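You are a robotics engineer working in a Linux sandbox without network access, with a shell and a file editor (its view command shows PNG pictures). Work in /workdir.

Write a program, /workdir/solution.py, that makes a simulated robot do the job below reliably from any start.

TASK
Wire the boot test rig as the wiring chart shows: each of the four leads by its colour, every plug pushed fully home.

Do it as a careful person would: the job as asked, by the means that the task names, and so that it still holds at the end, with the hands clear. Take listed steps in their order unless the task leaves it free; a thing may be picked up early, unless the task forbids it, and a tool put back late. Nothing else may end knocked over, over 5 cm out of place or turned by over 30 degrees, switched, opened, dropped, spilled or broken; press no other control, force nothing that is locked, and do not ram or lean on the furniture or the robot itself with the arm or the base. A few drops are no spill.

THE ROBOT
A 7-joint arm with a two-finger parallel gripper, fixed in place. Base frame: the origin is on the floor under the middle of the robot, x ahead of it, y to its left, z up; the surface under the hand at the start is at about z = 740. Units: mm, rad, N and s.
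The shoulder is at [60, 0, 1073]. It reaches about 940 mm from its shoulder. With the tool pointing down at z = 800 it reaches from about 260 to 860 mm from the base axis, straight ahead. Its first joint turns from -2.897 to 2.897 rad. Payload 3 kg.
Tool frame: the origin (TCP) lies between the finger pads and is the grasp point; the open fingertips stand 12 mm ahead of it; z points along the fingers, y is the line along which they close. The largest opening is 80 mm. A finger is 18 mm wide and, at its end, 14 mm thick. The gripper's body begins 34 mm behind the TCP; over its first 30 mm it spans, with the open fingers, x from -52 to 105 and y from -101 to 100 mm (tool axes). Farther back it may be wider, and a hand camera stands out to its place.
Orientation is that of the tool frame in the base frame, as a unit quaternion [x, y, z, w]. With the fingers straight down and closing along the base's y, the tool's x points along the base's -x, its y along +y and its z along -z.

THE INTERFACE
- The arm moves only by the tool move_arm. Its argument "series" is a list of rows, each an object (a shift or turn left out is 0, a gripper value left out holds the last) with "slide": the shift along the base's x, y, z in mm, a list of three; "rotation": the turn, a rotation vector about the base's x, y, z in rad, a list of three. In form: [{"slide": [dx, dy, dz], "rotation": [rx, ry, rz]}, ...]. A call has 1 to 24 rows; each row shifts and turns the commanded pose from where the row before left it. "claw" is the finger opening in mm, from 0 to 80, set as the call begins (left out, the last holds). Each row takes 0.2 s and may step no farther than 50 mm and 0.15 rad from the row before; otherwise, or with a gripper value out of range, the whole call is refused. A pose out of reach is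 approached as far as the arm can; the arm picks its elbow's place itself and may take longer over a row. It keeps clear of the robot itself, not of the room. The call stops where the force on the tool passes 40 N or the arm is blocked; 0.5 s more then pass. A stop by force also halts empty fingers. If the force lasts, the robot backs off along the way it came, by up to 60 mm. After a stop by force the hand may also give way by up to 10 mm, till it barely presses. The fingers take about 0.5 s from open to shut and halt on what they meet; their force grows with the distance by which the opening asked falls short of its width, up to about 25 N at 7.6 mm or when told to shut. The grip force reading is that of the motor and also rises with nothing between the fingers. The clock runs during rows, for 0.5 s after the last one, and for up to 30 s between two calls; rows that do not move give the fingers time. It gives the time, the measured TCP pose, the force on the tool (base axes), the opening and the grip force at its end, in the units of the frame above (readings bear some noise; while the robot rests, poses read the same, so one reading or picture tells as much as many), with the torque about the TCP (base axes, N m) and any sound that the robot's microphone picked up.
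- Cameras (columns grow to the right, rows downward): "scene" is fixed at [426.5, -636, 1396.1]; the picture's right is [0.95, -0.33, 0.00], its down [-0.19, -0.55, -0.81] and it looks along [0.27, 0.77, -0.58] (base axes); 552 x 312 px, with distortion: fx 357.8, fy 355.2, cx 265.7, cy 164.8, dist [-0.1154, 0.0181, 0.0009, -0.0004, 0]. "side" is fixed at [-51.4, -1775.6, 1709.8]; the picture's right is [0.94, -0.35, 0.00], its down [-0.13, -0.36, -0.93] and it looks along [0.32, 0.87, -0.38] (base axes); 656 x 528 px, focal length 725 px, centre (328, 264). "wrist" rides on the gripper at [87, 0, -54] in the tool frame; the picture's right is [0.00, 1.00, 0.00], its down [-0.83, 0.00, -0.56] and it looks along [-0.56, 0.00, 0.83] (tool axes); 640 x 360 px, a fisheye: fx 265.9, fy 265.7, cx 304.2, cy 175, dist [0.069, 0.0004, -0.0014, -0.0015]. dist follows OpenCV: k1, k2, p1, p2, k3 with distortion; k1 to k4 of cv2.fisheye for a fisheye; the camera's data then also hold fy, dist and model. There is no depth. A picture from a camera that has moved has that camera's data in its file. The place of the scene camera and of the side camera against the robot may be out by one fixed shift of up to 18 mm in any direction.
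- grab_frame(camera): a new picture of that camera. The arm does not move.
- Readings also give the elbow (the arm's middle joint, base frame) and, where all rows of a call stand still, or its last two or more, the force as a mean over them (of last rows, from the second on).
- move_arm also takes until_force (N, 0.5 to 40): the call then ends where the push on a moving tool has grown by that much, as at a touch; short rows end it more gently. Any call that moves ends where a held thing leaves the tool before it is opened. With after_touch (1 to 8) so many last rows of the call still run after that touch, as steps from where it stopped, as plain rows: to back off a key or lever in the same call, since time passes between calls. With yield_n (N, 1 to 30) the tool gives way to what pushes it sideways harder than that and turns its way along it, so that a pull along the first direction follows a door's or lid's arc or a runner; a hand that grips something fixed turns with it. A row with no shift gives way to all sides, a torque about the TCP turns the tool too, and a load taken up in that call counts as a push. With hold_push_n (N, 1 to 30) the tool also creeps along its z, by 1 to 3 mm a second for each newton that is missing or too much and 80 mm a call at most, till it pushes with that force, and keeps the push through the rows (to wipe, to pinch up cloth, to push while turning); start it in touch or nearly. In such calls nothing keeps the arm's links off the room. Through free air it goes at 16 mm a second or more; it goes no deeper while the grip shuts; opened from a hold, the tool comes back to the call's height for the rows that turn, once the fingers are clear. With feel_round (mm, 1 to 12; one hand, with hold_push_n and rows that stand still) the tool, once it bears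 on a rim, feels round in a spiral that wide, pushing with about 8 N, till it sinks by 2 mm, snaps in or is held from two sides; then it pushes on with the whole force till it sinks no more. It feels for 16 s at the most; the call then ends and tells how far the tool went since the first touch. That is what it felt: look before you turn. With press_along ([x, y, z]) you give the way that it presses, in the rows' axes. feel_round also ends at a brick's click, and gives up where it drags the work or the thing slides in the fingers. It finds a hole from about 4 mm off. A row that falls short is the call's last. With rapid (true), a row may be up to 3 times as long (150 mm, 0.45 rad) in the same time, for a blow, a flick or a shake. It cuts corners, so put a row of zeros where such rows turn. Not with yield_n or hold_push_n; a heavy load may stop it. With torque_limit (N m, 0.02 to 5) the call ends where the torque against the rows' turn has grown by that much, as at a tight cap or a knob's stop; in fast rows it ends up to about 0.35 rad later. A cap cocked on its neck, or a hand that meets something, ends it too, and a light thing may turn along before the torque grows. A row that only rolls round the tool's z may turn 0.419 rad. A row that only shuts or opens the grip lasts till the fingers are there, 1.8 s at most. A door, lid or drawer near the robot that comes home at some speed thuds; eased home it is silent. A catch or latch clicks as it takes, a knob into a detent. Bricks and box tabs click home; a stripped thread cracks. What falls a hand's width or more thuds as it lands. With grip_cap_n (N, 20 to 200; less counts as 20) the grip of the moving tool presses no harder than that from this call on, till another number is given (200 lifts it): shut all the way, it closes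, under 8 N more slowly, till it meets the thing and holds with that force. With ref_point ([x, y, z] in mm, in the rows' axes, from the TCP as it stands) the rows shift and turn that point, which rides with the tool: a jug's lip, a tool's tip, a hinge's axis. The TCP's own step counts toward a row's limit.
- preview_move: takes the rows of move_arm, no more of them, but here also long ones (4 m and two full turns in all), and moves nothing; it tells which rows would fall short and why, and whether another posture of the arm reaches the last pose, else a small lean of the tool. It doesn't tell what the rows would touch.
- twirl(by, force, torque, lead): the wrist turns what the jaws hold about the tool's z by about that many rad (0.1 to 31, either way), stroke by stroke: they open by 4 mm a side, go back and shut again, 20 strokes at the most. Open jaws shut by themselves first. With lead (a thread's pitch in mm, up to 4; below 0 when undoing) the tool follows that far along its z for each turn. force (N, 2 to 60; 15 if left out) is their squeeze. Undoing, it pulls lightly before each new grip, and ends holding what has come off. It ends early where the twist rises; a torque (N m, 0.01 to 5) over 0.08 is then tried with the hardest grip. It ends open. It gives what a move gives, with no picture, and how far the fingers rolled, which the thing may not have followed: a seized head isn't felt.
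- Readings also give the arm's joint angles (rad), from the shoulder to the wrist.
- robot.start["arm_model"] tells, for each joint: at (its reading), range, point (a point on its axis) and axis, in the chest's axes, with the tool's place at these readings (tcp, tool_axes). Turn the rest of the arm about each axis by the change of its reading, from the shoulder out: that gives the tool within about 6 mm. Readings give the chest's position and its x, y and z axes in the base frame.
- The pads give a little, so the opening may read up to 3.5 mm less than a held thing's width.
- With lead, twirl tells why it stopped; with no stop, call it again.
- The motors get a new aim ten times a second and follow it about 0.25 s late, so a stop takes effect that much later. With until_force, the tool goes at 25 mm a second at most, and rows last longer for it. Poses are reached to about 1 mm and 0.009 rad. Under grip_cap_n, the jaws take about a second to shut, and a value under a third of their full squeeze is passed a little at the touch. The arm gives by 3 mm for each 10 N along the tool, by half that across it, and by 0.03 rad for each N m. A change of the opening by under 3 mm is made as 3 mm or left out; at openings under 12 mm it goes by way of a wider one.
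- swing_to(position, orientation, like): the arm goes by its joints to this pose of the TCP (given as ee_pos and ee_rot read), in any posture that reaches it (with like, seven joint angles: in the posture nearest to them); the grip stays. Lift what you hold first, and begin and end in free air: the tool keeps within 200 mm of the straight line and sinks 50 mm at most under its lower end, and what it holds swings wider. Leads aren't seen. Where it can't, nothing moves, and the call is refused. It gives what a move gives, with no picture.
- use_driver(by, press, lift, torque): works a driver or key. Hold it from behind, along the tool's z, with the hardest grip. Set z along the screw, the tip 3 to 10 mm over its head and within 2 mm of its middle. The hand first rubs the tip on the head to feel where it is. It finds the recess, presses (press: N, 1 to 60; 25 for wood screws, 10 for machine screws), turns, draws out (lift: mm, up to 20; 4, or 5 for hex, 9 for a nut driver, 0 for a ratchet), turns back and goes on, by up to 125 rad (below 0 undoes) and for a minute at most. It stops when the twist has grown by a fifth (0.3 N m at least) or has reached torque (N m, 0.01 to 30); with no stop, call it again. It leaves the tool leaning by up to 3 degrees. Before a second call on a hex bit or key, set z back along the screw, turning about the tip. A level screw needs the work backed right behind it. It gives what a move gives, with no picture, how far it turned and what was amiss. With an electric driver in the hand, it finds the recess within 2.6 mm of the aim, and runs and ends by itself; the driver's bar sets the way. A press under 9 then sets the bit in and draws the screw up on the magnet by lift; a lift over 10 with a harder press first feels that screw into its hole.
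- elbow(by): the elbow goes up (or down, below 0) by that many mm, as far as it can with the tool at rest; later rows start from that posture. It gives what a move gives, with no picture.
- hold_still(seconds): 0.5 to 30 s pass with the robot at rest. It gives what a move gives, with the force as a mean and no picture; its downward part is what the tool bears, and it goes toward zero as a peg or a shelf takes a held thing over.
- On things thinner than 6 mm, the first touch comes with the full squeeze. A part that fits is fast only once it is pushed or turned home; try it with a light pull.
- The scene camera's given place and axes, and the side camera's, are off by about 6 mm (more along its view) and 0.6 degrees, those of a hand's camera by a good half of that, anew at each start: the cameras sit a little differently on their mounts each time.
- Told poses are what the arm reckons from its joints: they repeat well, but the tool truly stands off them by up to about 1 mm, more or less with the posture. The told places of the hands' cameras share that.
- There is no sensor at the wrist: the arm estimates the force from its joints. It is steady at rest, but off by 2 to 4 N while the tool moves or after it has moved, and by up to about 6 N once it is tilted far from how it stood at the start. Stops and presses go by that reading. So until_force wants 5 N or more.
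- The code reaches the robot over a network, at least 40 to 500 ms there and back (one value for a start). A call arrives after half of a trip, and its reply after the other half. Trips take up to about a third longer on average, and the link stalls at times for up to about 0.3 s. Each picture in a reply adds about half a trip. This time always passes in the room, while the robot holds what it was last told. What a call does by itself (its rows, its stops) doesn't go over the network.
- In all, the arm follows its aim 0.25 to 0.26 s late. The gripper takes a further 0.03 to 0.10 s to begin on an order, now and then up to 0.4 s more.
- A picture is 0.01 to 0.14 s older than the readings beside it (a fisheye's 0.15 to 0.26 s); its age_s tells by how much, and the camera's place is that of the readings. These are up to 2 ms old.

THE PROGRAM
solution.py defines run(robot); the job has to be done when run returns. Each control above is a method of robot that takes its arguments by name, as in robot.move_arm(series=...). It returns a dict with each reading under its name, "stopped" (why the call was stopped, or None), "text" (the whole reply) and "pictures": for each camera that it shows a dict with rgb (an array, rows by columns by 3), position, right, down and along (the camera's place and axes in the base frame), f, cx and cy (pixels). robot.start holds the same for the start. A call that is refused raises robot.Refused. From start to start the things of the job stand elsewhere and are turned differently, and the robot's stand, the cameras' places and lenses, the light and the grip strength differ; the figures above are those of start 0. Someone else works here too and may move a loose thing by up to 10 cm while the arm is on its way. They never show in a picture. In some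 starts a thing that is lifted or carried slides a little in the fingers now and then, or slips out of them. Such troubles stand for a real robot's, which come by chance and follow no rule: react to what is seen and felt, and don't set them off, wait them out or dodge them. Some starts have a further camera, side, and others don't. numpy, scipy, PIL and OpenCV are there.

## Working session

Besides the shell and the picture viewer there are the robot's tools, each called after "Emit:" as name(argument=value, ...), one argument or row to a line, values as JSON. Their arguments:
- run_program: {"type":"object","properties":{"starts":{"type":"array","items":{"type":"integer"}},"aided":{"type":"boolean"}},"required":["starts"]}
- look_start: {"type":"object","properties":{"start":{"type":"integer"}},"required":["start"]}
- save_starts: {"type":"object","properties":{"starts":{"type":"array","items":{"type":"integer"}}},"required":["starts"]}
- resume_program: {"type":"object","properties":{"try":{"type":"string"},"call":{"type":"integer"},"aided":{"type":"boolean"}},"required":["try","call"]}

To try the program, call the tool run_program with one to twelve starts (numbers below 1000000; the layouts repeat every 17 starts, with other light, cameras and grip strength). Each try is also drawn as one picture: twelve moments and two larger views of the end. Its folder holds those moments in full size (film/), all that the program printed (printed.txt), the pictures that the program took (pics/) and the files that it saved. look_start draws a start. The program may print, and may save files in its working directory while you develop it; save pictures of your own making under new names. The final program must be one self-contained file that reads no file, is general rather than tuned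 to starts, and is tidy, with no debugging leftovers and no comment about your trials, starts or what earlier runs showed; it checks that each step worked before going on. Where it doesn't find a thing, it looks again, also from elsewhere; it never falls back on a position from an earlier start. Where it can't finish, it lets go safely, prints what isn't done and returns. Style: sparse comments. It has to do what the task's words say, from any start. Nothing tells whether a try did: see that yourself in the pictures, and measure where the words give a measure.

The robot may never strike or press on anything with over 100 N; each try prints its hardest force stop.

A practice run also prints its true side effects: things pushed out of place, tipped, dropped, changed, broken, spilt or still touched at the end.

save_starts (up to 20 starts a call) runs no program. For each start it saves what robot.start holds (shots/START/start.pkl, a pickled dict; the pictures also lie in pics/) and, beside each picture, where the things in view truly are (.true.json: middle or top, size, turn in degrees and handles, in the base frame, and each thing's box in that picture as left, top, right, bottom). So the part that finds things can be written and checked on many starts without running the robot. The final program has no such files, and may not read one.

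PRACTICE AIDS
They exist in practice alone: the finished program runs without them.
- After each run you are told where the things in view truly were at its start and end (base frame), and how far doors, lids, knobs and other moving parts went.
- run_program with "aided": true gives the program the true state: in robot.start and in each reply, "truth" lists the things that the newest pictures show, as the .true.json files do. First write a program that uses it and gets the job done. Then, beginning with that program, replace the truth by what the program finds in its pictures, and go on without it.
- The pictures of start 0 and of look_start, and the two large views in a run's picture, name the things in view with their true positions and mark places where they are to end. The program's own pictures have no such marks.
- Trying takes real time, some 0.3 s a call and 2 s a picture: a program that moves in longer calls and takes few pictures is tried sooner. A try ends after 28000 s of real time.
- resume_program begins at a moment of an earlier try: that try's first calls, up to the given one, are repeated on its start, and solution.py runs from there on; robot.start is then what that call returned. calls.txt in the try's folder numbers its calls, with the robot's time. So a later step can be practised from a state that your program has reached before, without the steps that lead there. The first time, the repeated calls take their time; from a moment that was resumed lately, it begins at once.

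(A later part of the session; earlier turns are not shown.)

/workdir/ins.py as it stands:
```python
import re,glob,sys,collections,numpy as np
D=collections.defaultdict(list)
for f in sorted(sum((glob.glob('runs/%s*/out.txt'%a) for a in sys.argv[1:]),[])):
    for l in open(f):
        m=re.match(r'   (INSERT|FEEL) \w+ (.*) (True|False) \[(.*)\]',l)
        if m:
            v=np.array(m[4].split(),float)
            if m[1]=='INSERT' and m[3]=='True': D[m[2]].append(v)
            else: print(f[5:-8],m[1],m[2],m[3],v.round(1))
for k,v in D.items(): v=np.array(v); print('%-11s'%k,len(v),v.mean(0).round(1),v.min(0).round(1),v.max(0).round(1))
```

Emit:
run_program(
  starts=[7,8,10,11,12,13,14,15,16,4,9,6],
  aided=true,
)

```text
start 7: the program ran to its end; ended at 471 s after 265 calls; force stops 0; side effects: none; picture: runs/015_start7/film.png
truly, at the start (base frame, mm): red lead middle [572.0, 326.0, 745.0]; red plug middle [673.0, 383.0, 747.0], turned -93.0 degrees; red plug middle [663.0, 254.0, 747.0], turned -95.0 degrees; black lead middle [505.0, 529.0, 744.0]; black plug middle [611.0, 555.0, 747.0], turned -107.0 degrees; black plug middle [579.0, 449.0, 747.0], turned -107.0 degrees; yellow lead middle [582.0, -2.0, 744.0]; yellow plug middle [706.0, -2.0, 747.0], turned -127.0 degrees; yellow plug middle [615.0, -121.0, 747.0], turned -127.0 degrees; white lead middle [580.0, 210.0, 744.0]; white plug middle [672.0, 320.0, 746.0], turned -84.0 degrees; white plug middle [692.0, 121.0, 746.0], turned -84.0 degrees
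truly, at the end (base frame, mm): red lead middle [628.0, 419.0, 767.0]; red plug middle [717.0, 510.0, 784.0], turned -90.0 degrees; red plug middle [717.0, 327.0, 783.0], turned -90.0 degrees; black lead middle [627.0, 350.0, 769.0]; black plug middle [717.0, 420.0, 784.0], turned -90.0 degrees; black plug middle [717.0, 279.0, 784.0], turned -90.0 degrees; yellow lead middle [627.0, 132.0, 764.0]; yellow plug middle [717.0, 231.0, 784.0], turned -90.0 degrees; yellow plug middle [717.0, 33.0, 784.0], turned -90.0 degrees; white lead middle [626.0, 49.0, 768.0]; white plug middle [715.0, 183.0, 784.0], turned -90.0 degrees; white plug middle [715.0, -85.0, 784.0], turned -90.0 degrees; heat tape roll middle [965.0, 720.0, 750.0], turned -90.0 degrees
True 8

start 8: the program ran to its end; ended at 348 s after 204 calls; force stops 0; side effects: none; picture: runs/015_start8/film.png
truly, at the start (base frame, mm): red lead middle [544.0, 269.0, 746.0]; red plug middle [656.0, 301.0, 747.0], turned -108.0 degrees; red plug middle [614.0, 172.0, 748.0], turned -111.0 degrees; black lead middle [562.0, 414.0, 744.0]; black plug middle [658.0, 463.0, 747.0], turned -93.0 degrees; black plug middle [652.0, 353.0, 747.0], turned -93.0 degrees; yellow lead middle [545.0, 7.0, 746.0]; yellow plug middle [623.0, 102.0, 747.0], turned -77.0 degrees; yellow plug middle [660.0, -45.0, 747.0], turned -78.0 degrees; white lead middle [563.0, 109.0, 744.0]; white plug middle [635.0, 232.0, 746.0], turned -78.0 degrees; white plug middle [687.0, 37.0, 746.0], turned -75.0 degrees
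truly, at the end (base frame, mm): red lead middle [628.0, 418.0, 767.0]; red plug middle [717.0, 510.0, 784.0], turned -90.0 degrees; red plug middle [717.0, 327.0, 784.0], turned -91.0 degrees; black lead middle [627.0, 350.0, 769.0]; black plug middle [717.0, 420.0, 784.0], turned -91.0 degrees; black plug middle [717.0, 279.0, 784.0], turned -90.0 degrees; yellow lead middle [627.0, 132.0, 762.0]; yellow plug middle [717.0, 231.0, 784.0], turned -90.0 degrees; yellow plug middle [717.0, 33.0, 784.0], turned -90.0 degrees; white lead middle [626.0, 49.0, 766.0]; white plug middle [715.0, 183.0, 784.0], turned -90.0 degrees; white plug middle [715.0, -85.0, 783.0], turned -90.0 degrees; heat tape roll middle [965.0, 720.0, 750.0], turned -90.0 degrees
True 8

start 10: the program ran to its end; ended at 635 s after 329 calls; force stops 0; side effects: none; picture: runs/015_start10/film.png
truly, at the start (base frame, mm): red lead middle [561.0, 261.0, 744.0]; red plug middle [666.0, 291.0, 747.0], turned -110.0 degrees; red plug middle [641.0, 176.0, 747.0], turned -104.0 degrees; black lead middle [626.0, 261.0, 746.0]; black plug middle [683.0, 352.0, 748.0], turned -63.0 degrees; black plug middle [737.0, 252.0, 747.0], turned -67.0 degrees; yellow lead middle [539.0, -196.0, 743.0]; yellow plug middle [630.0, -111.0, 747.0], turned -84.0 degrees; yellow plug middle [645.0, -261.0, 747.0], turned -84.0 degrees; white lead middle [599.0, 56.0, 744.0]; white plug middle [728.0, 118.0, 746.0], turned -109.0 degrees; white plug middle [663.0, -72.0, 746.0], turned -109.0 degrees
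truly, at the end (base frame, mm): red lead middle [679.0, 319.0, 769.0]; red plug middle [767.0, 410.0, 784.0], turned -90.0 degrees; red plug middle [767.0, 227.0, 783.0], turned -90.0 degrees; black lead middle [678.0, 250.0, 767.0]; black plug middle [767.0, 320.0, 784.0], turned -91.0 degrees; black plug middle [767.0, 179.0, 784.0], turned -90.0 degrees; yellow lead middle [676.0, 32.0, 765.0]; yellow plug middle [767.0, 131.0, 783.0], turned -90.0 degrees; yellow plug middle [767.0, -67.0, 784.0], turned -90.0 degrees; white lead middle [678.0, -51.0, 762.0]; white plug middle [765.0, 83.0, 783.0], turned -90.0 degrees; white plug middle [765.0, -185.0, 784.0], turned -90.0 degrees; heat tape roll middle [1015.0, 620.0, 750.0], turned -90.0 degrees
True 8

start 11: the program ran to its end; ended at 515 s after 303 calls; force stops 0; side effects: none; picture: runs/015_start11/film.png
truly, at the start (base frame, mm): red lead middle [509.0, 209.0, 745.0]; red plug middle [600.0, 281.0, 747.0], turned -86.0 degrees; red plug middle [610.0, 152.0, 748.0], turned -86.0 degrees; black lead middle [512.0, 496.0, 744.0]; black plug middle [621.0, 503.0, 747.0], turned -117.0 degrees; black plug middle [571.0, 405.0, 747.0], turned -117.0 degrees; yellow lead middle [550.0, -142.0, 744.0]; yellow plug middle [663.0, -92.0, 747.0], turned -103.0 degrees; yellow plug middle [628.0, -238.0, 747.0], turned -103.0 degrees; white lead middle [553.0, 129.0, 744.0]; white plug middle [684.0, 186.0, 746.0], turned -111.0 degrees; white plug middle [612.0, -1.0, 746.0], turned -111.0 degrees
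truly, at the end (base frame, mm): red lead middle [629.0, 370.0, 767.0]; red plug middle [717.0, 460.0, 784.0], turned -91.0 degrees; red plug middle [717.0, 277.0, 784.0], turned -90.0 degrees; black lead middle [628.0, 302.0, 769.0]; black plug middle [717.0, 370.0, 784.0], turned -91.0 degrees; black plug middle [717.0, 229.0, 784.0], turned -90.0 degrees; yellow lead middle [626.0, 82.0, 767.0]; yellow plug middle [717.0, 181.0, 784.0], turned -90.0 degrees; yellow plug middle [717.0, -17.0, 784.0], turned -90.0 degrees; white lead middle [628.0, -1.0, 763.0]; white plug middle [715.0, 133.0, 784.0], turned -90.0 degrees; white plug middle [715.0, -135.0, 784.0], turned -90.0 degrees; heat tape roll middle [965.0, 670.0, 750.0], turned -90.0 degrees
True 8

start 12: the program ran to its end; ended at 530 s after 276 calls; force stops 0; side effects: none; picture: runs/015_start12/film.png
truly, at the start (base frame, mm): red lead middle [596.0, 364.0, 745.0]; red plug middle [693.0, 428.0, 747.0], turned -90.0 degrees; red plug middle [691.0, 299.0, 747.0], turned -90.0 degrees; black lead middle [609.0, 402.0, 744.0]; black plug middle [680.0, 483.0, 747.0], turned -71.0 degrees; black plug middle [715.0, 378.0, 747.0], turned -74.0 degrees; yellow lead middle [586.0, -103.0, 744.0]; yellow plug middle [674.0, -16.0, 747.0], turned -83.0 degrees; yellow plug middle [694.0, -165.0, 747.0], turned -83.0 degrees; white lead middle [576.0, 167.0, 744.0]; white plug middle [698.0, 241.0, 746.0], turned -103.0 degrees; white plug middle [651.0, 46.0, 746.0], turned -103.0 degrees
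truly, at the end (base frame, mm): red lead middle [628.0, 420.0, 767.0]; red plug middle [717.0, 510.0, 784.0], turned -91.0 degrees; red plug middle [717.0, 327.0, 784.0], turned -90.0 degrees; black lead middle [627.0, 350.0, 771.0]; black plug middle [717.0, 420.0, 784.0], turned -90.0 degrees; black plug middle [717.0, 279.0, 784.0], turned -90.0 degrees; yellow lead middle [626.0, 132.0, 766.0]; yellow plug middle [717.0, 231.0, 784.0], turned -90.0 degrees; yellow plug middle [717.0, 33.0, 784.0], turned -90.0 degrees; white lead middle [628.0, 49.0, 765.0]; white plug middle [715.0, 183.0, 784.0], turned -90.0 degrees; white plug middle [715.0, -85.0, 784.0], turned -90.0 degrees; heat tape roll middle [965.0, 720.0, 750.0], turned -90.0 degrees
True 8

start 13: the program ran to its end; ended at 634 s after 292 calls; force stops 0; side effects: none; picture: runs/015_start13/film.png
truly, at the start (base frame, mm): red lead middle [639.0, 185.0, 744.0]; red plug middle [734.0, 252.0, 747.0], turned -88.0 degrees; red plug middle [737.0, 122.0, 747.0], turned -88.0 degrees; black lead middle [519.0, 321.0, 743.0]; black plug middle [602.0, 391.0, 747.0], turned -80.0 degrees; black plug middle [621.0, 283.0, 747.0], turned -80.0 degrees; yellow lead middle [586.0, -175.0, 744.0]; yellow plug middle [675.0, -87.0, 747.0], turned -82.0 degrees; yellow plug middle [694.0, -236.0, 747.0], turned -82.0 degrees; white lead middle [540.0, 136.0, 744.0]; white plug middle [644.0, 238.0, 747.0], turned -87.0 degrees; white plug middle [639.0, 33.0, 746.0], turned -91.0 degrees
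truly, at the end (base frame, mm): red lead middle [678.0, 319.0, 767.0]; red plug middle [767.0, 410.0, 784.0], turned -90.0 degrees; red plug middle [767.0, 227.0, 784.0], turned -90.0 degrees; black lead middle [677.0, 250.0, 770.0]; black plug middle [767.0, 320.0, 784.0], turned -91.0 degrees; black plug middle [767.0, 179.0, 784.0], turned -90.0 degrees; yellow lead middle [676.0, 32.0, 765.0]; yellow plug middle [767.0, 131.0, 784.0], turned -90.0 degrees; yellow plug middle [767.0, -67.0, 784.0], turned -90.0 degrees; white lead middle [678.0, -52.0, 763.0]; white plug middle [765.0, 83.0, 784.0], turned -90.0 degrees; white plug middle [765.0, -185.0, 784.0], turned -90.0 degrees; heat tape roll middle [1015.0, 620.0, 750.0], turned -90.0 degrees
True 8

start 14: the program ran to its end; ended at 631 s after 331 calls; force stops 1, the hardest at 40 N; side effects: none; picture: runs/015_start14/film.png
truly, at the start (base frame, mm): red lead middle [588.0, 240.0, 744.0]; red plug middle [685.0, 304.0, 747.0], turned -91.0 degrees; red plug middle [684.0, 174.0, 747.0], turned -91.0 degrees; black lead middle [537.0, 376.0, 744.0]; black plug middle [608.0, 459.0, 747.0], turned -71.0 degrees; black plug middle [643.0, 354.0, 747.0], turned -71.0 degrees; yellow lead middle [501.0, -109.0, 743.0]; yellow plug middle [625.0, -104.0, 747.0], turned -125.0 degrees; yellow plug middle [538.0, -227.0, 747.0], turned -125.0 degrees; white lead middle [521.0, 178.0, 744.0]; white plug middle [647.0, 244.0, 747.0], turned -106.0 degrees; white plug middle [590.0, 53.0, 746.0], turned -107.0 degrees
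truly, at the end (base frame, mm): red lead middle [628.0, 319.0, 767.0]; red plug middle [717.0, 410.0, 784.0], turned -90.0 degrees; red plug middle [717.0, 227.0, 783.0], turned -90.0 degrees; black lead middle [627.0, 250.0, 769.0]; black plug middle [717.0, 320.0, 784.0], turned -91.0 degrees; black plug middle [717.0, 179.0, 784.0], turned -90.0 degrees; yellow lead middle [626.0, 32.0, 765.0]; yellow plug middle [717.0, 131.0, 783.0], turned -90.0 degrees; yellow plug middle [717.0, -67.0, 784.0], turned -90.0 degrees; white lead middle [628.0, -50.0, 762.0]; white plug middle [715.0, 83.0, 784.0], turned -90.0 degrees; white plug middle [715.0, -185.0, 784.0], turned -90.0 degrees; heat tape roll middle [965.0, 620.0, 750.0], turned -90.0 degrees
True 8

start 15: the program ran to its end; ended at 469 s after 264 calls; force stops 1, the hardest at 40 N; side effects: none; picture: runs/015_start15/film.png
truly, at the start (base frame, mm): red lead middle [591.0, 230.0, 744.0]; red plug middle [686.0, 296.0, 747.0], turned -89.0 degrees; red plug middle [688.0, 166.0, 747.0], turned -89.0 degrees; black lead middle [552.0, 462.0, 744.0]; black plug middle [619.0, 548.0, 747.0], turned -68.0 degrees; black plug middle [659.0, 446.0, 747.0], turned -68.0 degrees; yellow lead middle [625.0, -180.0, 744.0]; yellow plug middle [665.0, -63.0, 747.0], turned -56.0 degrees; yellow plug middle [749.0, -187.0, 747.0], turned -56.0 degrees; white lead middle [511.0, 259.0, 743.0]; white plug middle [620.0, 350.0, 746.0], turned -94.0 degrees; white plug middle [604.0, 151.0, 746.0], turned -94.0 degrees
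truly, at the end (base frame, mm): red lead middle [628.0, 419.0, 768.0]; red plug middle [717.0, 510.0, 784.0], turned -90.0 degrees; red plug middle [717.0, 327.0, 784.0], turned -91.0 degrees; black lead middle [627.0, 350.0, 769.0]; black plug middle [717.0, 420.0, 784.0], turned -91.0 degrees; black plug middle [717.0, 279.0, 784.0], turned -90.0 degrees; yellow lead middle [626.0, 132.0, 766.0]; yellow plug middle [717.0, 231.0, 784.0], turned -90.0 degrees; yellow plug middle [717.0, 33.0, 784.0], turned -90.0 degrees; white lead middle [628.0, 49.0, 763.0]; white plug middle [715.0, 183.0, 784.0], turned -90.0 degrees; white plug middle [715.0, -85.0, 784.0], turned -90.0 degrees; heat tape roll middle [965.0, 720.0, 750.0], turned -90.0 degrees
True 8

start 16: the program ran to its end; ended at 501 s after 259 calls; force stops 0; side effects: none; picture: runs/015_start16/film.png
truly, at the start (base frame, mm): red lead middle [520.0, 308.0, 745.0]; red plug middle [595.0, 395.0, 747.0], turned -75.0 degrees; red plug middle [631.0, 270.0, 747.0], turned -74.0 degrees; black lead middle [533.0, 467.0, 744.0]; black plug middle [584.0, 563.0, 747.0], turned -59.0 degrees; black plug middle [642.0, 469.0, 747.0], turned -59.0 degrees; yellow lead middle [562.0, -21.0, 744.0]; yellow plug middle [666.0, 47.0, 747.0], turned -94.0 degrees; yellow plug middle [656.0, -103.0, 747.0], turned -94.0 degrees; white lead middle [522.0, 236.0, 744.0]; white plug middle [625.0, 340.0, 746.0], turned -84.0 degrees; white plug middle [628.0, 141.0, 746.0], turned -90.0 degrees
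truly, at the end (base frame, mm): red lead middle [628.0, 420.0, 768.0]; red plug middle [717.0, 510.0, 784.0], turned -91.0 degrees; red plug middle [717.0, 327.0, 784.0], turned -90.0 degrees; black lead middle [627.0, 350.0, 770.0]; black plug middle [717.0, 420.0, 784.0], turned -91.0 degrees; black plug middle [717.0, 279.0, 784.0], turned -90.0 degrees; yellow lead middle [626.0, 132.0, 766.0]; yellow plug middle [717.0, 231.0, 784.0], turned -90.0 degrees; yellow plug middle [717.0, 33.0, 784.0], turned -90.0 degrees; white lead middle [628.0, 48.0, 762.0]; white plug middle [715.0, 183.0, 783.0], turned -90.0 degrees; white plug middle [715.0, -85.0, 784.0], turned -90.0 degrees; heat tape roll middle [965.0, 720.0, 750.0], turned -90.0 degrees
True 8

start 4: the program ran to its end; ended at 554 s after 314 calls; force stops 0; side effects: none; picture: runs/015_start4/film.png
truly, at the start (base frame, mm): red lead middle [567.0, 255.0, 744.0]; red plug middle [670.0, 310.0, 747.0], turned -96.0 degrees; red plug middle [656.0, 181.0, 747.0], turned -96.0 degrees; black lead middle [574.0, 462.0, 744.0]; black plug middle [683.0, 460.0, 747.0], turned -121.0 degrees; black plug middle [626.0, 366.0, 747.0], turned -121.0 degrees; yellow lead middle [579.0, -2.0, 745.0]; yellow plug middle [641.0, 106.0, 747.0], turned -66.0 degrees; yellow plug middle [699.0, -31.0, 747.0], turned -66.0 degrees; white lead middle [549.0, 123.0, 745.0]; white plug middle [649.0, 226.0, 746.0], turned -88.0 degrees; white plug middle [653.0, 26.0, 746.0], turned -88.0 degrees
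truly, at the end (base frame, mm): red lead middle [628.0, 419.0, 770.0]; red plug middle [717.0, 510.0, 784.0], turned -90.0 degrees; red plug middle [717.0, 327.0, 784.0], turned -90.0 degrees; black lead middle [628.0, 350.0, 767.0]; black plug middle [717.0, 420.0, 784.0], turned -90.0 degrees; black plug middle [717.0, 279.0, 784.0], turned -90.0 degrees; yellow lead middle [627.0, 132.0, 763.0]; yellow plug middle [717.0, 231.0, 784.0], turned -90.0 degrees; yellow plug middle [717.0, 33.0, 784.0], turned -90.0 degrees; white lead middle [626.0, 49.0, 766.0]; white plug middle [715.0, 183.0, 783.0], turned -90.0 degrees; white plug middle [715.0, -85.0, 784.0], turned -90.0 degrees; heat tape roll middle [965.0, 720.0, 750.0], turned -90.0 degrees
True 8

start 9: the program ran to its end; ended at 453 s after 264 calls; force stops 0; side effects: none; picture: runs/015_start9/film.png
truly, at the start (base frame, mm): red lead middle [592.0, 199.0, 745.0]; red plug middle [670.0, 285.0, 747.0], turned -76.0 degrees; red plug middle [701.0, 159.0, 747.0], turned -76.0 degrees; black lead middle [554.0, 491.0, 744.0]; black plug middle [634.0, 565.0, 747.0], turned -77.0 degrees; black plug middle [658.0, 457.0, 747.0], turned -77.0 degrees; yellow lead middle [668.0, -203.0, 744.0]; yellow plug middle [706.0, -85.0, 747.0], turned -55.0 degrees; yellow plug middle [792.0, -208.0, 747.0], turned -55.0 degrees; white lead middle [528.0, 132.0, 744.0]; white plug middle [626.0, 235.0, 746.0], turned -88.0 degrees; white plug middle [633.0, 35.0, 746.0], turned -88.0 degrees
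truly, at the end (base frame, mm): red lead middle [628.0, 419.0, 767.0]; red plug middle [717.0, 510.0, 784.0], turned -90.0 degrees; red plug middle [717.0, 327.0, 783.0], turned -90.0 degrees; black lead middle [627.0, 351.0, 769.0]; black plug middle [717.0, 420.0, 784.0], turned -91.0 degrees; black plug middle [717.0, 279.0, 784.0], turned -90.0 degrees; yellow lead middle [627.0, 127.0, 760.0]; yellow plug middle [717.0, 231.0, 783.0], turned -90.0 degrees; yellow plug middle [717.0, 33.0, 784.0], turned -90.0 degrees; white lead middle [627.0, 49.0, 767.0]; white plug middle [715.0, 183.0, 784.0], turned -90.0 degrees; white plug middle [715.0, -85.0, 784.0], turned -90.0 degrees; heat tape roll middle [965.0, 720.0, 750.0], turned -90.0 degrees
True 8

start 6: the program ran to its end; ended at 578 s after 321 calls; force stops 0; side effects: none; picture: runs/015_start6/film.png
truly, at the start (base frame, mm): red lead middle [584.0, 140.0, 744.0]; red plug middle [691.0, 184.0, 747.0], turned -102.0 degrees; red plug middle [664.0, 57.0, 747.0], turned -102.0 degrees; black lead middle [688.0, 466.0, 744.0]; black plug middle [797.0, 473.0, 747.0], turned -116.0 degrees; black plug middle [748.0, 375.0, 747.0], turned -116.0 degrees; yellow lead middle [621.0, -238.0, 744.0]; yellow plug middle [723.0, -168.0, 747.0], turned -93.0 degrees; yellow plug middle [716.0, -318.0, 747.0], turned -93.0 degrees; white lead middle [545.0, 13.0, 744.0]; white plug middle [594.0, 148.0, 747.0], turned -63.0 degrees; white plug middle [679.0, -31.0, 746.0], turned -64.0 degrees
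truly, at the end (base frame, mm): red lead middle [678.0, 320.0, 768.0]; red plug middle [767.0, 410.0, 784.0], turned -90.0 degrees; red plug middle [767.0, 227.0, 784.0], turned -91.0 degrees; black lead middle [677.0, 250.0, 770.0]; black plug middle [767.0, 320.0, 784.0], turned -90.0 degrees; black plug middle [767.0, 179.0, 784.0], turned -90.0 degrees; yellow lead middle [676.0, 33.0, 766.0]; yellow plug middle [767.0, 131.0, 784.0], turned -90.0 degrees; yellow plug middle [767.0, -67.0, 784.0], turned -90.0 degrees; white lead middle [678.0, -51.0, 764.0]; white plug middle [765.0, 83.0, 784.0], turned -90.0 degrees; white plug middle [765.0, -185.0, 784.0], turned -90.0 degrees; heat tape roll middle [1015.0, 620.0, 750.0], turned -90.0 degrees
True 8
```

```bash
cd /workdir; cp -r src src_015; for d in runs/015*; do echo "${d:9} steps $(grep -c STATE $d/out.txt) pull $(grep -c PULL $d/out.txt) shift $(grep -c SHIFT $d/out.txt) feed $(grep -c FEED $d/out.txt) check $(grep -c CHECK $d/out.txt) pop $(grep -c 'heard: pop' $d/out.txt) thud $(grep -c 'thud' $d/out.txt) $(tail -1 $d/out.txt)"; grep TROUBLE $d/out.txt; done; python3 ins.py 015; grep -h GAP runs/015*/out.txt | python3 -c "
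import sys,collections,numpy as np
D=collections.defaultdict(list)
for l in sys.stdin: w=l.split(); D[' '.join(w[1:-3])].append([float(x) for x in w[-3:]])
for k,v in D.items(): v=np.array(v); print('%-11s'%k,len(v),v.mean(0).round(1),v.min(0),v.max(0))
"; grep -B2 -A2 'passed its' runs/015*/out.txt | cut -c1-220
```

```text
start10 steps 18 pull 4 shift 5 feed 0 check 4 pop 0 thud 0 real 924.59 cpu 49.63
   TROUBLE the red plug did not go into boot IN+
start11 steps 17 pull 3 shift 6 feed 0 check 2 pop 0 thud 0 real 740.52 cpu 50.12
start12 steps 14 pull 3 shift 2 feed 0 check 2 pop 0 thud 0 real 771.5 cpu 50.39
   TROUBLE the black plug did not go into supply -
start13 steps 13 pull 3 shift 2 feed 0 check 3 pop 0 thud 0 real 863.17 cpu 61.95
start14 steps 17 pull 3 shift 3 feed 0 check 4 pop 0 thud 0 real 948.02 cpu 55.12
   TROUBLE the black plug did not go into supply -
   TROUBLE the yellow plug did not go into meter V
   TROUBLE the yellow plug did not go into meter V
start15 steps 13 pull 4 shift 1 feed 0 check 2 pop 0 thud 0 real 692.6 cpu 49.93
start16 steps 13 pull 3 shift 1 feed 0 check 2 pop 0 thud 0 real 720.26 cpu 46.11
   TROUBLE the red plug did not go into supply +
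start4 steps 19 pull 5 shift 3 feed 0 check 0 pop 0 thud 0 real 822.94 cpu 80.06
   TROUBLE the fingers did not get down to the table
   TROUBLE the fingers did not get down to the table
   TROUBLE the fingers did not get down to the table
start6 steps 16 pull 3 shift 3 feed 0 check 1 pop 0 thud 0 real 842.32 cpu 64.37
   TROUBLE the white plug did not go into boot USB
   TROUBLE the yellow plug did not go into meter V
start7 steps 14 pull 4 shift 1 feed 0 check 1 pop 0 thud 0 real 722.53 cpu 49.72
   TROUBLE the black plug did not go into boot IN-
start8 steps 11 pull 2 shift 1 feed 0 check 0 pop 0 thud 0 real 552.22 cpu 32.91
start9 steps 12 pull 3 shift 1 feed 0 check 2 pop 0 thud 0 real 718.17 cpu 53.03
015_start10 INSERT boot IN+ False [ 7.7  0.  -0.8]
015_start10 FEEL boot IN+ False [ 8.3 -0.3  1.9]
015_start10 INSERT supply + False [8.1 0.4 0.1]
015_start10 FEEL supply + True [15.  -0.1  1.5]
015_start12 INSERT supply - False [-10.3   0.4  -0.5]
015_start12 FEEL supply - False [-6.3  1.4 -5.4]
015_start14 INSERT supply - False [ 6.7  0.3 -0.9]
015_start14 FEEL supply - False [ 7.1 -0.5  2.1]
015_start14 INSERT meter V False [ 6.5 -0.1 -0.6]
015_start14 FEEL meter V False [10.  -0.4  0.6]
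015_start14 INSERT meter V False [ 7.6  0.1 -0.9]
015_start14 FEEL meter V False [8.  0.3 0.9]
015_start15 INSERT boot IN+ False [ 7.9  0.  -0.7]
015_start15 FEEL boot IN+ True [10.8 -0.5  0.9]
015_start16 INSERT supply + False [8.  0.4 0.3]
015_start16 FEEL supply + False [ 9.7 -0.7  2.5]
015_start6 INSERT boot USB False [ 2.8 -0.5 -2.3]
015_start6 FEEL boot USB False [ 6.6 -1.3  5. ]
015_start6 INSERT meter V False [ 5.   0.2 -1.3]
015_start6 FEEL meter V False [ 7.4 -0.1  0.7]
015_start7 INSERT boot IN- False [ 8.2 -0.1 -0.4]
015_start7 FEEL boot IN- False [ 6.8 -0.6  2.7]
015_start8 INSERT supply + False [ 6.5  0.1 -0.2]
015_start8 FEEL supply + True [13.  -0.1  0.7]
boot USB    12 [ 9.3  0.1 -0.3] [ 8.1 -0.2 -1.5] [10.3  0.6  0.5]
dock USB    12 [ 9.7 -0.2 -0. ] [ 9.  -0.4 -0.4] [10.6  0.1  0.4]
boot SENSE  12 [12.  0. -0.] [11.4 -0.3 -0.9] [12.6  0.3  0.6]
meter V     12 [11.2  0.2  0. ] [ 9.7 -0.1 -0.5] [12.8  0.4  0.4]
boot IN-    12 [11.3  0.1  0. ] [ 9.5 -0.2 -1.2] [12.4  0.4  0.6]
supply -    12 [11.4 -0.   0.2] [10.4 -0.4 -0.5] [12.7  0.3  0.6]
boot IN+    11 [11.6  0.1 -0.2] [10.9 -0.1 -0.9] [12.4  0.5  0.4]
supply +    10 [12.1 -0.   0.2] [10.3 -0.3 -0.4] [13.   0.3  0.7]
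dock USB    12 [-0.5 15.3  7.1] [-1.   14.64  6.46] [ 0.   16.09  7.84]
meter V     12 [ 1.8 10.2  6.4] [1.   9.87 6.03] [ 3.   10.7   6.46]
boot USB    12 [-0.1 15.1  6.8] [-0.5  14.69  6.28] [ 0.   15.66  7.36]
boot SENSE  12 [ 2.2 10.3  6.4] [2.   9.69 6.11] [ 2.5  10.77  6.78]
boot IN-    12 [1.5 8.9 5.5] [1.   7.96 5.13] [2.   9.38 5.81]
boot IN+    12 [ 2.5 10.4  6.5] [2.   8.77 5.83] [ 3.5  10.89  7.04]
supply -    12 [1.9 9.  5.3] [1.5  8.31 4.93] [2.5  9.63 5.86]
supply +    12 [ 2.3 11.7  7.2] [ 1.5  10.34  6.24] [ 4.   12.57  7.76]
runs/015_start14/out.txt-   INSERT yellow meter V False [ 6.49 -0.07 -0.64]
runs/015_start14/out.txt-      move t 430.6 [697.7, -66.7, 793.5] [ 0. 21. -0.] F [1.4, -2.0, -1.2] w 9.6 29.7 True {} [] q [-0.3, 0.7, 0.2, 2.1, -0.5, 0.1, 0.2]
runs/015_start14/out.txt:      move t 436.7 [704.6, -67.3, 794.9] [ 0. 20.  0.] F [-0.8, 0.2, -0.4] w 9.6 30.1 False {'hold_push_n': 26.0, 'feel_round': 6.0} ['the tool went since the first touch: [5.3, -0.4, 1.6]', 'sto
runs/015_start14/out.txt-   FEEL yellow meter V False [ 9.99 -0.37  0.56]
runs/015_start14/out.txt-      move t 438.4 [679.2, -67.0, 794.5] [ 0. 20.  0.] F [-0.7, 0.5, 1.5] w 9.6 30.0 True {} [] q [-0.4, 0.6, 0.2, 2.1, -0.4, 0.1, 0.2]
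--
runs/015_start15/out.txt-      move t 403.5 [557.0, -14.3, 757.3] [-76.  21.  -0.] F [-3.1, 1.5, 1.9] w 10.2 25.0 True {'claw': 0.0} [] q [0.6, 0.6, -0.6, 2.4, -0.3, 0.2, 1.7]
runs/015_start15/out.txt-      move t 407.2 [682.7, 32.7, 793.6] [-0. 21. -0.] F [-1.6, 3.2, 0.5] w 10.2 25.2 True {} [] q [-0.1, 0.6, 0.0, 2.1, -0.5, 0.0, 0.5]
runs/015_start15/out.txt:      move t 410.7 [703.6, 32.8, 793.7] [ 0. 21. -0.] F [-2.8, 2.2, 1.6] w 9.9 24.2 False {'until_force': 21.0} ['heard: snap', 'stopped in row 15: the force on the tool passed its limit at 40 N 
runs/015_start15/out.txt-   INSERT yellow meter V True [ 9.68 -0.04 -0.26]
runs/015_start15/out.txt-      move t 411.8 [703.6, 32.8, 793.7] [ 0. 21. -0.] F [-1.8, 2.0, 1.1] w 22.8 0.1 True {'claw': 22.5} [] q [-0.1, 0.7, 0.1, 2.0, -0.5, 0.1, 0.5]
```

```bash
cd /workdir && ls && wc -l src/* && cat b.sh build.sh && cat src/a_base.py
```

```text
__pycache__
b.sh
build.sh
exp_base.py
geo.py
ins.py
mont.py
off.py
pics
runs
shots
show.py
solution.py
src
src_013
src_014
src_015
st.sh
start0
t1.py
t10.py
t11.py
t12.py
t13.py
t14.py
t15.py
t16.py
t17.py
t18.py
t19.py
t2.py
t20.py
t3.py
t4.py
t5.py
t6.py
t7.py
t8.py
t9.py
tv.py
v
  256 src/a_base.py
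  182 src/b_rig.py
  216 src/c_see.py
  195 src/d_hand.py
  314 src/e_job.py
   22 src/x_collect.py
   32 src/x_exp.py
   44 src/z_dev.py
 1261 total
#!/bin/bash
cd /workdir; ./build.sh src/[a-m]_*.py src/z_dev.py
#!/bin/bash
cd /workdir; cat "$@" > solution.py; python3 -m py_compile solution.py
"""Wire the boot test rig: find the sockets and the leads, then plug in every end."""
import itertools
from collections import namedtuple

import cv2
import numpy as np
from scipy import ndimage, sparse
from scipy.optimize import least_squares
from scipy.sparse.csgraph import dijkstra
from scipy.spatial.transform import Rotation

UP = np.array([0.0, 0.0, 1.0])

# The rig's frame: origin on the mat under the middle of the boot unit's panel,
# x into the instruments, y to the left. Lengths in mm.
MAT_LEVEL, MAT_THICKNESS = 742.0, 2.0
SOCKET_HEIGHT = 42.0
# Where the body of a plug that is home ends.
SEATED_REAR = -28.0
# name: (middle y, width, height, depth, panel colour)
UNITS = {
    "supply": (211, 146, 120, 135, (160, 165, 150)),
    "boot": (0, 205, 90, 125, (28, 65, 125)),
    "meter": (-195, 122, 108, 130, (150, 112, 15)),
    "dock": (-340, 98, 72, 125, (40, 45, 47)),
}
# name: (unit, y, colour of the surround)
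SOCKETS = {
    "supply +": ("supply", 256, (160, 35, 30)),
    "supply GND": ("supply", 211, (35, 130, 55)),
    "supply -": ("supply", 166, (30, 32, 34)),
    "boot IN+": ("boot", 72, (160, 35, 30)),
    "boot IN-": ("boot", 24, (30, 32, 34)),
    "boot SENSE": ("boot", -24, (175, 155, 25)),
    "boot USB": ("boot", -72, (150, 160, 165)),
    "meter A": ("meter", -168, (115, 125, 120)),
    "meter V": ("meter", -222, (115, 125, 120)),
    "dock USB": ("dock", -340, (150, 160, 165)),
}
CHART = {
    "red": ("supply +", "boot IN+"),
    "black": ("supply -", "boot IN-"),
    "yellow": ("boot SENSE", "meter V"),
    "white": ("boot USB", "dock USB"),
}
# Each lead's length between the middles of its plugs.
LENGTHS = {"red": 366, "black": 350, "yellow": 390, "white": 441}
MAT_COLOUR = (53, 82, 66)
TABLE_COLOUR = (98, 103, 104)
LEAD_COLOURS = {"red": (145, 55, 50), "black": (29, 34, 32), "yellow": (165, 135, 42), "white": (168, 171, 163)}
BLACK_SHEEN = (54, 55, 54)
# A plug's body, and how far its metal stands out ahead.
Shape = namedtuple("Shape", "length width height pin")
BANANA, USB = Shape(30, 10.5, 10.5, 11), Shape(27, 16, 9, 9)
PLUGS = {"red": BANANA, "black": BANANA, "yellow": BANANA, "white": USB}


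class Trouble(Exception):
    """A step did not work."""


def unit(v):
    return v / np.maximum(np.linalg.norm(v, axis=-1, keepdims=True), 1e-9)


def wrap(angle):
    return (angle + np.pi) % (2 * np.pi) - np.pi


def heading(yaw):
    return np.array([np.cos(yaw), np.sin(yaw), 0.0])


def frame(yaw, pitch=0.0, roll=0.0):
    """Axes with x along the heading; a positive pitch raises x."""
    return Rotation.from_euler("ZYX", [yaw, -pitch, roll]).as_matrix()


def tool_axes(yaw, pitch):
    """Fingers down, swung towards the heading by pitch, with the camera trailing."""
    return frame(yaw, pitch) * [-1, 1, -1]


def box_points(lo, hi, n=2):
    return np.array(list(itertools.product(*(np.linspace(a, b, n) for a, b in zip(lo, hi)))))


def sample(image, uv, outside=0.0):
    flat = uv.reshape(-1, 2).astype(np.float32)
    count = len(flat)
    flat = np.pad(flat, ((0, -count % 1024), (0, 0))).reshape(-1, 1024, 2)
    out = cv2.remap(image, flat, None, cv2.INTER_LINEAR, borderValue=(outside,) * 4)
    return out.reshape(-1, *image.shape[2:])[:count].reshape(uv.shape[:-1] + image.shape[2:])


def tint(rgb):
    """Two colour ratios and the brightness, in logarithms."""
    c = np.log(np.asarray(rgb, np.float32) + 12)
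    return np.stack([c[..., 0] - c[..., 1], c[..., 2] - c[..., 1], 0.5 * c.mean(-1)], -1)


def camera_axes(picture):
    return Rotation.from_matrix(np.array([picture["right"], picture["down"], picture["along"]]).T).as_matrix()


class View:
    """A picture of the fisheye wrist camera, with its geometry."""

    def __init__(self, picture, tool_at, tool, opening, mount):
        self.rgb = np.asarray(picture["rgb"], np.float32)
        self.focal = np.array([picture["f"], picture.get("fy", picture["f"])])
        self.centre = np.array([picture["cx"], picture["cy"]])
        self.bend = np.append(np.asarray(picture["dist"], float)[3::-1], 1.0)
        self.told_axes = camera_axes(picture)
        self.tool_at, self.tool, self.opening = tool_at, tool, opening
        self.remount(mount)
        self.clear = self.unhidden()

    def remount(self, mount):
        self.at = self.tool_at + self.told_axes @ mount[:3]
        self.axes = self.told_axes @ Rotation.from_rotvec(mount[3:]).as_matrix()

    def project(self, points):
        q = (points - self.at) @ self.axes
        r = np.maximum(np.hypot(q[..., 0], q[..., 1]), 1e-9)
        angle = np.minimum(np.arctan2(r, q[..., 2]), 1.6)
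        scale = angle * np.polyval(self.bend, angle ** 2) / r
        return self.centre + self.focal * q[..., :2] * scale[..., None]

    def outline(self, mask, points, value):
        hull = cv2.convexHull(np.round(self.project(points)).astype(np.int32))
        cv2.fillConvexPoly(mask, hull, value)

    def unhidden(self):
        """1 where the picture shows the room rather than the hand or the lens's rim."""
        rows, cols = np.indices(self.rgb.shape[:2])
        mask = (np.hypot(cols - self.centre[0], rows - self.centre[1]) < 1.14 * self.focal[0]).astype(np.float32)
        gap = self.opening / 2
        parts = [box_points((-22, y, -56), (22, y + 26, -31)) for y in range(-104, 104, 26)]
        for side in (1, -1):
            parts.append(box_points((-10, gap - 3.5, -9), (10.5, gap + 17, 14), 3) * [1, side, 1])
            parts.append(box_points((-12, gap + 2, -36), (13, gap + 31, -6), 3) * [1, side, 1])
        for part in parts:
            self.outline(mask, self.tool_at + part @ self.tool.T, 0)
        return mask


class Arm:
    """Moves by absolute poses and keeps track of the commanded one."""

    def __init__(self, robot):
        self.robot = robot
        self.reading = robot.start
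        self.aim_at, self.aim = self.at, self.axes
        self.start_pose = self.at, self.axes
        self.popped = False
        self.model = {key: np.array(robot.start["arm_model"][key], float) for key in ("at", "range", "point", "axis")}
        self.model["point"] = robot.start["chest position"] + self.model["point"] @ robot.start["chest axes"]
        self.model["axis"] = self.model["axis"] @ robot.start["chest axes"]
        # The camera's offset from the TCP and its turn, in its own told axes.
        picture = robot.grab_frame(camera="wrist")["pictures"]["wrist"]
        self.mount = np.append((picture["position"] - self.at) @ camera_axes(picture), np.zeros(3))

    @property
    def at(self):
        return np.array(self.reading["ee_pos"], float)

    @property
    def axes(self):
        return Rotation.from_quat(self.reading["ee_rot"]).as_matrix()

    @property
    def opening(self):
        return self.reading["gripper_width"]

    def heard(self, sound):
        return any(line.startswith("heard") and sound in line for line in self.reading["text"].splitlines())

    def posture(self, at, axes):
        """Joint angles that reach a pose with the elbow up, or None."""
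        def errors(joints):
            place, turned = self.start_pose
            turns = Rotation.from_rotvec(self.model["axis"] * (joints - self.model["at"])[:, None]).as_matrix()
            for point, turn in zip(self.model["point"][::-1], turns[::-1]):
                place, turned = point + turn @ (place - point), turn @ turned
            return np.concatenate([place - at, 200 * (turned - axes).ravel(), 0.5 * joints[[2, 4]]])

        lo, hi = (self.model["range"] + [0.08, -0.08]).T
        lo[2:6], hi[[2, 4]] = (-0.6, 0.75, -1.0, -0.42), (0.6, 1.0)
        bearing = np.arctan2(*(at - self.model["point"][0])[1::-1])
        guess = [bearing, 0.4, 0, 2.0, 0, 0.8, bearing - np.arctan2(-axes[1, 0], -axes[0, 0])]
        fit = least_squares(errors, np.clip(guess, lo + 0.01, hi - 0.01), bounds=(lo, hi), max_nfev=40)
        return fit.x if np.abs(fit.fun).max() < 1 else None

    def swing(self, at, axes):
        """Goes by the joints, which also keeps the elbow from drifting; False if it can't."""
        like = self.posture(at, axes)
        if like is None:
            return False
        try:
            self.reading = self.robot.swing_to(position=at.tolist(), like=like.tolist(),
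                                               orientation=Rotation.from_matrix(axes).as_quat().tolist())
        except self.robot.Refused:
            return False
        self.aim_at, self.aim = (self.at, self.axes) if self.reading["stopped"] else (at, axes)
        return not self.reading["stopped"]

    def rows_to(self, poses, step):
        rows, at, axes = [], self.aim_at, self.aim
        for goal, goal_axes in poses:
            goal_axes = axes if goal_axes is None else goal_axes
            shift = goal - at
            turn = Rotation.from_matrix(goal_axes @ axes.T).as_rotvec()
            count = int(np.ceil(max(np.linalg.norm(shift) / step, np.linalg.norm(turn) / 0.12, 1)))
            rows += [{"slide": (shift / count).tolist(), "rotation": (turn / count).tolist()}] * count
            at, axes = goal, goal_axes
        return rows

    def send(self, rows, **options):
        """Runs the rows; False if they were stopped or fell short."""
        for first in range(0, len(rows), 24):
            part = rows[first:first + 24]
            self.reading = self.robot.move_arm(series=part, **options)
            self.popped |= self.heard("pop")
            for row in part:
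                self.aim_at = self.aim_at + row["slide"]
                self.aim = Rotation.from_rotvec(row["rotation"]).as_matrix() @ self.aim
            miss = np.linalg.norm(self.aim_at - self.at)
            skew = Rotation.from_matrix(self.aim @ self.axes.T).magnitude()
            if self.reading["stopped"] or miss > 6 or skew > 0.05:
                self.aim_at = self.at
                if skew > 0.015:
                    self.aim = self.axes
                return False
        return True

    def through(self, poses, step=40, rest=1, **options):
        return self.send(self.rows_to(poses, step) + self.still(rest), **options)

    def go(self, at, axes=None, **options):
        return self.through([(np.asarray(at, float), axes)], **options)

    def shift(self, by, **options):
        return self.go(self.aim_at + by, **options)

    def still(self, count):
        return [{"slide": [0.0] * 3, "rotation": [0.0] * 3}] * count

    def grip(self, opening):
        self.send(self.still(2), claw=float(opening))

    def look(self):
        picture = self.robot.grab_frame(camera="wrist")["pictures"]["wrist"]
        return View(picture, self.at, self.axes, self.opening, self.mount)
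```

```bash
cd /workdir && cat src/d_hand.py
```

```text
# The hand leans back while it holds a plug, just enough to keep the gripper's body off each instrument.
LEANS = {"supply": 31, "boot": 12, "meter": 21, "dock": 12}
# How far the TCP is behind the front of a held plug's body.
GRIP_BACK = 25.0
# The height of free air over the instruments, and how far back the arm still reaches it.
HIGH, NEAR = 185.0, -290.0

# A hold on a lead with the fingers straight down; tether is how far it may get from a seated end.
Grip = namedtuple("Grip", "xy yaw width opening floor tether")


def lean_for(socket):
    return np.radians(LEANS[SOCKETS[socket][0]])


def tip_drop(pitch):
    """How far the fingertips reach below the TCP."""
    return 12 * np.cos(pitch) + 9 * abs(np.sin(pitch))


def grip_spot(plug):
    return plug.at + (PLUGS[plug.colour].length / 2 - GRIP_BACK) * heading(plug.yaw)[:2]


def hand_points(opening):
    gap = opening / 2
    boxes = [((-22, -101, -64), (22, 101, -34)), ((-32, -101, -110), (32, 101, -64)),
             ((-53, -40, -90), (-30, 40, -47)), ((30, -24, -105), (108, 24, -52))]
    for side in (1, -1):
        boxes += [((-9, side * gap, -9), (9, side * (gap + 14), 12)),
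                  ((-12, side * gap, -36), (12, side * (gap + 30), -9))]
    return np.concatenate([box_points(lo, hi, 9) for lo, hi in boxes])


class Hand:
    """The arm's moves at the rig. Places are in the rig's frame."""

    def __init__(self, arm, rig):
        self.arm, self.rig = arm, rig
        self.ahead = heading(rig.yaw)
        self.seated = set()

    @property
    def at(self):
        return self.rig.local(self.arm.at)

    def pose(self, at, yaw, pitch):
        return self.rig.world(at), tool_axes(self.rig.yaw + yaw, pitch)

    def room(self, at, axes, opening):
        """The gap between the hand and the instruments with their seated plugs."""
        points = self.rig.local(at + hand_points(opening) @ axes.T)
        boxes = self.rig.housings(0)
        for name in self.seated:
            y = SOCKETS[name][1]
            boxes.append((np.array([-55, y - 9, 30]), np.array([0, y + 9, SOCKET_HEIGHT + 6])))
        return min(np.linalg.norm(np.maximum(np.maximum(lo - points, points - hi), 0), axis=1).min()
                   for lo, hi in boxes)

    def fits(self, at, yaw, pitch, opening, margin=5):
        pose = self.pose(at, yaw, pitch)
        return self.room(*pose, opening) > margin and self.arm.posture(*pose) is not None

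    def travel(self, at, yaw, pitch, floor, opening=None):
        """Up, across and down, at the lowest height from floor on that clears the instruments."""
        arm = self.arm
        goal, axes = self.pose(at, yaw, pitch)
        turn = Rotation.from_matrix(axes @ arm.aim.T).as_rotvec()
        for height in (floor, max(floor, 110), max(floor, 160)):
            ends = [np.array([*p[:2], max(p[2], self.rig.origin[2] + height)]) for p in (arm.aim_at, goal)]
            if all(self.room(ends[0] + t * (ends[1] - ends[0]), Rotation.from_rotvec(t * turn).as_matrix() @ arm.aim,
                             max(arm.opening, opening or 0)) > 5 for t in np.linspace(0, 1, 12)):
                break
        options = {} if opening is None else {"claw": float(opening)}
        if not arm.through([(ends[0], None), (ends[1], axes), (goal, None)], **options):
            raise Trouble("a move was stopped or fell short")

    def rise(self):
        x, y, z = self.at
        if z < HIGH - 10:
            stops = [(x, y, max(z, 75)), (max(x, NEAR), y, HIGH)]
            self.arm.through([(self.rig.world(stop), None) for stop in stops], step=48, rest=0)
        if self.at[2] < 70:
            raise Trouble("the hand could not rise")

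    def hover(self, at, yaw, pitch, opening):
        """Takes the empty hand to a pose by way of the free air over the instruments."""
        arm, over = self.arm, (max(at[0], NEAR), at[1], max(at[2], HIGH))
        self.rise()
        if self.at[2] > HIGH - 25:
            arm.swing(*self.pose(over, yaw, pitch))
        goal, axes = self.pose(at, yaw, pitch)
        if not (np.allclose(arm.aim_at, goal) and np.allclose(arm.aim, axes) and abs(arm.opening - opening) < 2):
            self.travel(at, yaw, pitch, 70, opening)

    def look_from(self, places):
        """A picture from the first of these camera places, each with its pitch, that can be reached."""
        for camera, pitch in places:
            at = np.array(camera) - tool_axes(0, pitch) @ [87, 0, -54]
            if self.fits(at, 0.0, pitch, 80, 10):
                self.hover(at, 0.0, pitch, 80)
                return self.arm.look()
        raise Trouble("no place to look from")

    def look_at(self, xy, height):
        return self.look_from(((share * xy[0] - height * np.tan(pitch + np.radians(22)), share * xy[1], height), pitch)
                              for share in (1, 0.85, 0.7, 0.55) for pitch in np.radians([-12, -4, 4, 12, -20, 20]))

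    def look_at_socket(self, socket):
        return self.look_from(((x, SOCKETS[socket][1] - aside, 205), pitch)
                              for x in (-65, -85, -110) for aside in (0, 45, 90) for pitch in np.radians([-4, 4, 10]))

    def pinch(self, xy, yaw, pitch, opening, floor, step=2.5):
        """Lowers the fingertips to just over the floor, or over a step up to that high, and shuts them."""
        arm, level = self.arm, floor + tip_drop(pitch)
        self.travel((*xy, level + 9), yaw, pitch, 70, opening)
        arm.go(self.rig.world((*xy, level + 1.3)), step=1.3, until_force=6.0)
        dbg("   touch", self.at[2] - level, floor, arm.reading["stopped"] is not None)
        if self.at[2] - level > step + 0.5:
            raise Trouble("the fingers did not get down to the table")
        if arm.reading["stopped"]:
            arm.shift(UP, rest=0)
        arm.grip(0)

    def holds(self, width):
        return abs(self.arm.opening - width + 0.7) < 2

    def tow(self, grip, yaw, goal, goal_yaw, lift):
        """Takes a cable or a plug between the fingertips and draws it to another place."""
        self.hover((*grip.xy, 70), yaw, 0.0, grip.opening)
        self.pinch(grip.xy, yaw, 0.0, grip.opening, grip.floor, 5)
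        try:
            if not self.holds(grip.width):
                raise Trouble("the lead was missed")
            at, axes = self.pose((*goal, tip_drop(0) + 2), goal_yaw, 0.0)
            self.arm.through([(self.arm.aim_at + lift * UP, None), (at + lift * UP, axes), (at, None)], step=25)
        finally:
            self.arm.grip(grip.width + 14)

    def take(self, plug, lean, floor):
        width = PLUGS[plug.colour].width
        self.pinch(grip_spot(plug), plug.yaw, lean, width + 10, floor)
        if not self.holds(width):
            self.arm.grip(width + 10)
            raise Trouble(f"the {plug.colour} plug was missed")

    def lay(self, plug, lean):
        """Puts the held plug down as given."""
        try:
            self.travel((*grip_spot(plug), tip_drop(lean) + 3), plug.yaw, lean, 70)
        finally:
            self.arm.grip(PLUGS[plug.colour].width + 10)

    def mouth(self, colour, socket):
        """The hand's place at which a held plug's tip meets its socket."""
        shape = PLUGS[colour]
        above = tip_drop(lean_for(socket)) + 1 - shape.height / 2
        return self.rig.local(self.rig.sockets[socket]) + [-GRIP_BACK - shape.pin, 0, above]

    def insert(self, colour, socket):
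        """Carries the held plug to its socket and pushes it home; it stays in the hand if that fails."""
        arm, width, mouth = self.arm, PLUGS[colour].width, self.mouth(colour, socket)
        self.travel(mouth - [12, 0, 0], 0.0, lean_for(socket), 72)
        if not self.holds(width):
            raise Trouble(f"the {colour} plug slipped from the fingers")
        arm.shift(36 * self.ahead, step=2, until_force=21.0)
        dbg("   INSERT", colour, socket, arm.heard("snap"), self.at - mouth)
        if not arm.heard("snap") and self.holds(width):
            arm.shift(-5 * self.ahead, step=2.5)
            arm.send(arm.still(3), hold_push_n=26.0, feel_round=6.0, press_along=self.ahead.tolist())
            dbg("   FEEL", colour, socket, arm.heard("snap"), self.at - mouth)
        if not arm.heard("snap"):
            arm.shift(-25 * self.ahead, step=8)
            raise Trouble(f"the {colour} plug did not go into {socket}")
        self.seated.add(socket)
        self.leave(colour)

    def press_home(self, colour, socket, gap):
        """Takes hold of the plug in a socket and pushes it once more; False if the fingers find none."""
        arm, shape, lean = self.arm, PLUGS[colour], lean_for(socket)
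        at = self.mouth(colour, socket) + [shape.pin - gap, 0, 0]
        self.hover(at + [-10, 0, 45], 0.0, lean, shape.width + 12)
        arm.through([(self.rig.world(at + 20 * UP), None), (self.rig.world(at), None)], step=10)
        arm.grip(0)
        found = self.holds(shape.width)
        if found:
            arm.shift(20 * self.ahead, step=1, until_force=27.0)
        self.leave(colour)
        return found

    def leave(self, colour):
        arm = self.arm
        arm.grip(PLUGS[colour].width + 12)
        arm.through([(arm.aim_at + 25 * UP - 6 * self.ahead, None),
                     (arm.aim_at + (HIGH - self.at[2]) * UP - 45 * self.ahead, None)], rest=0)
```

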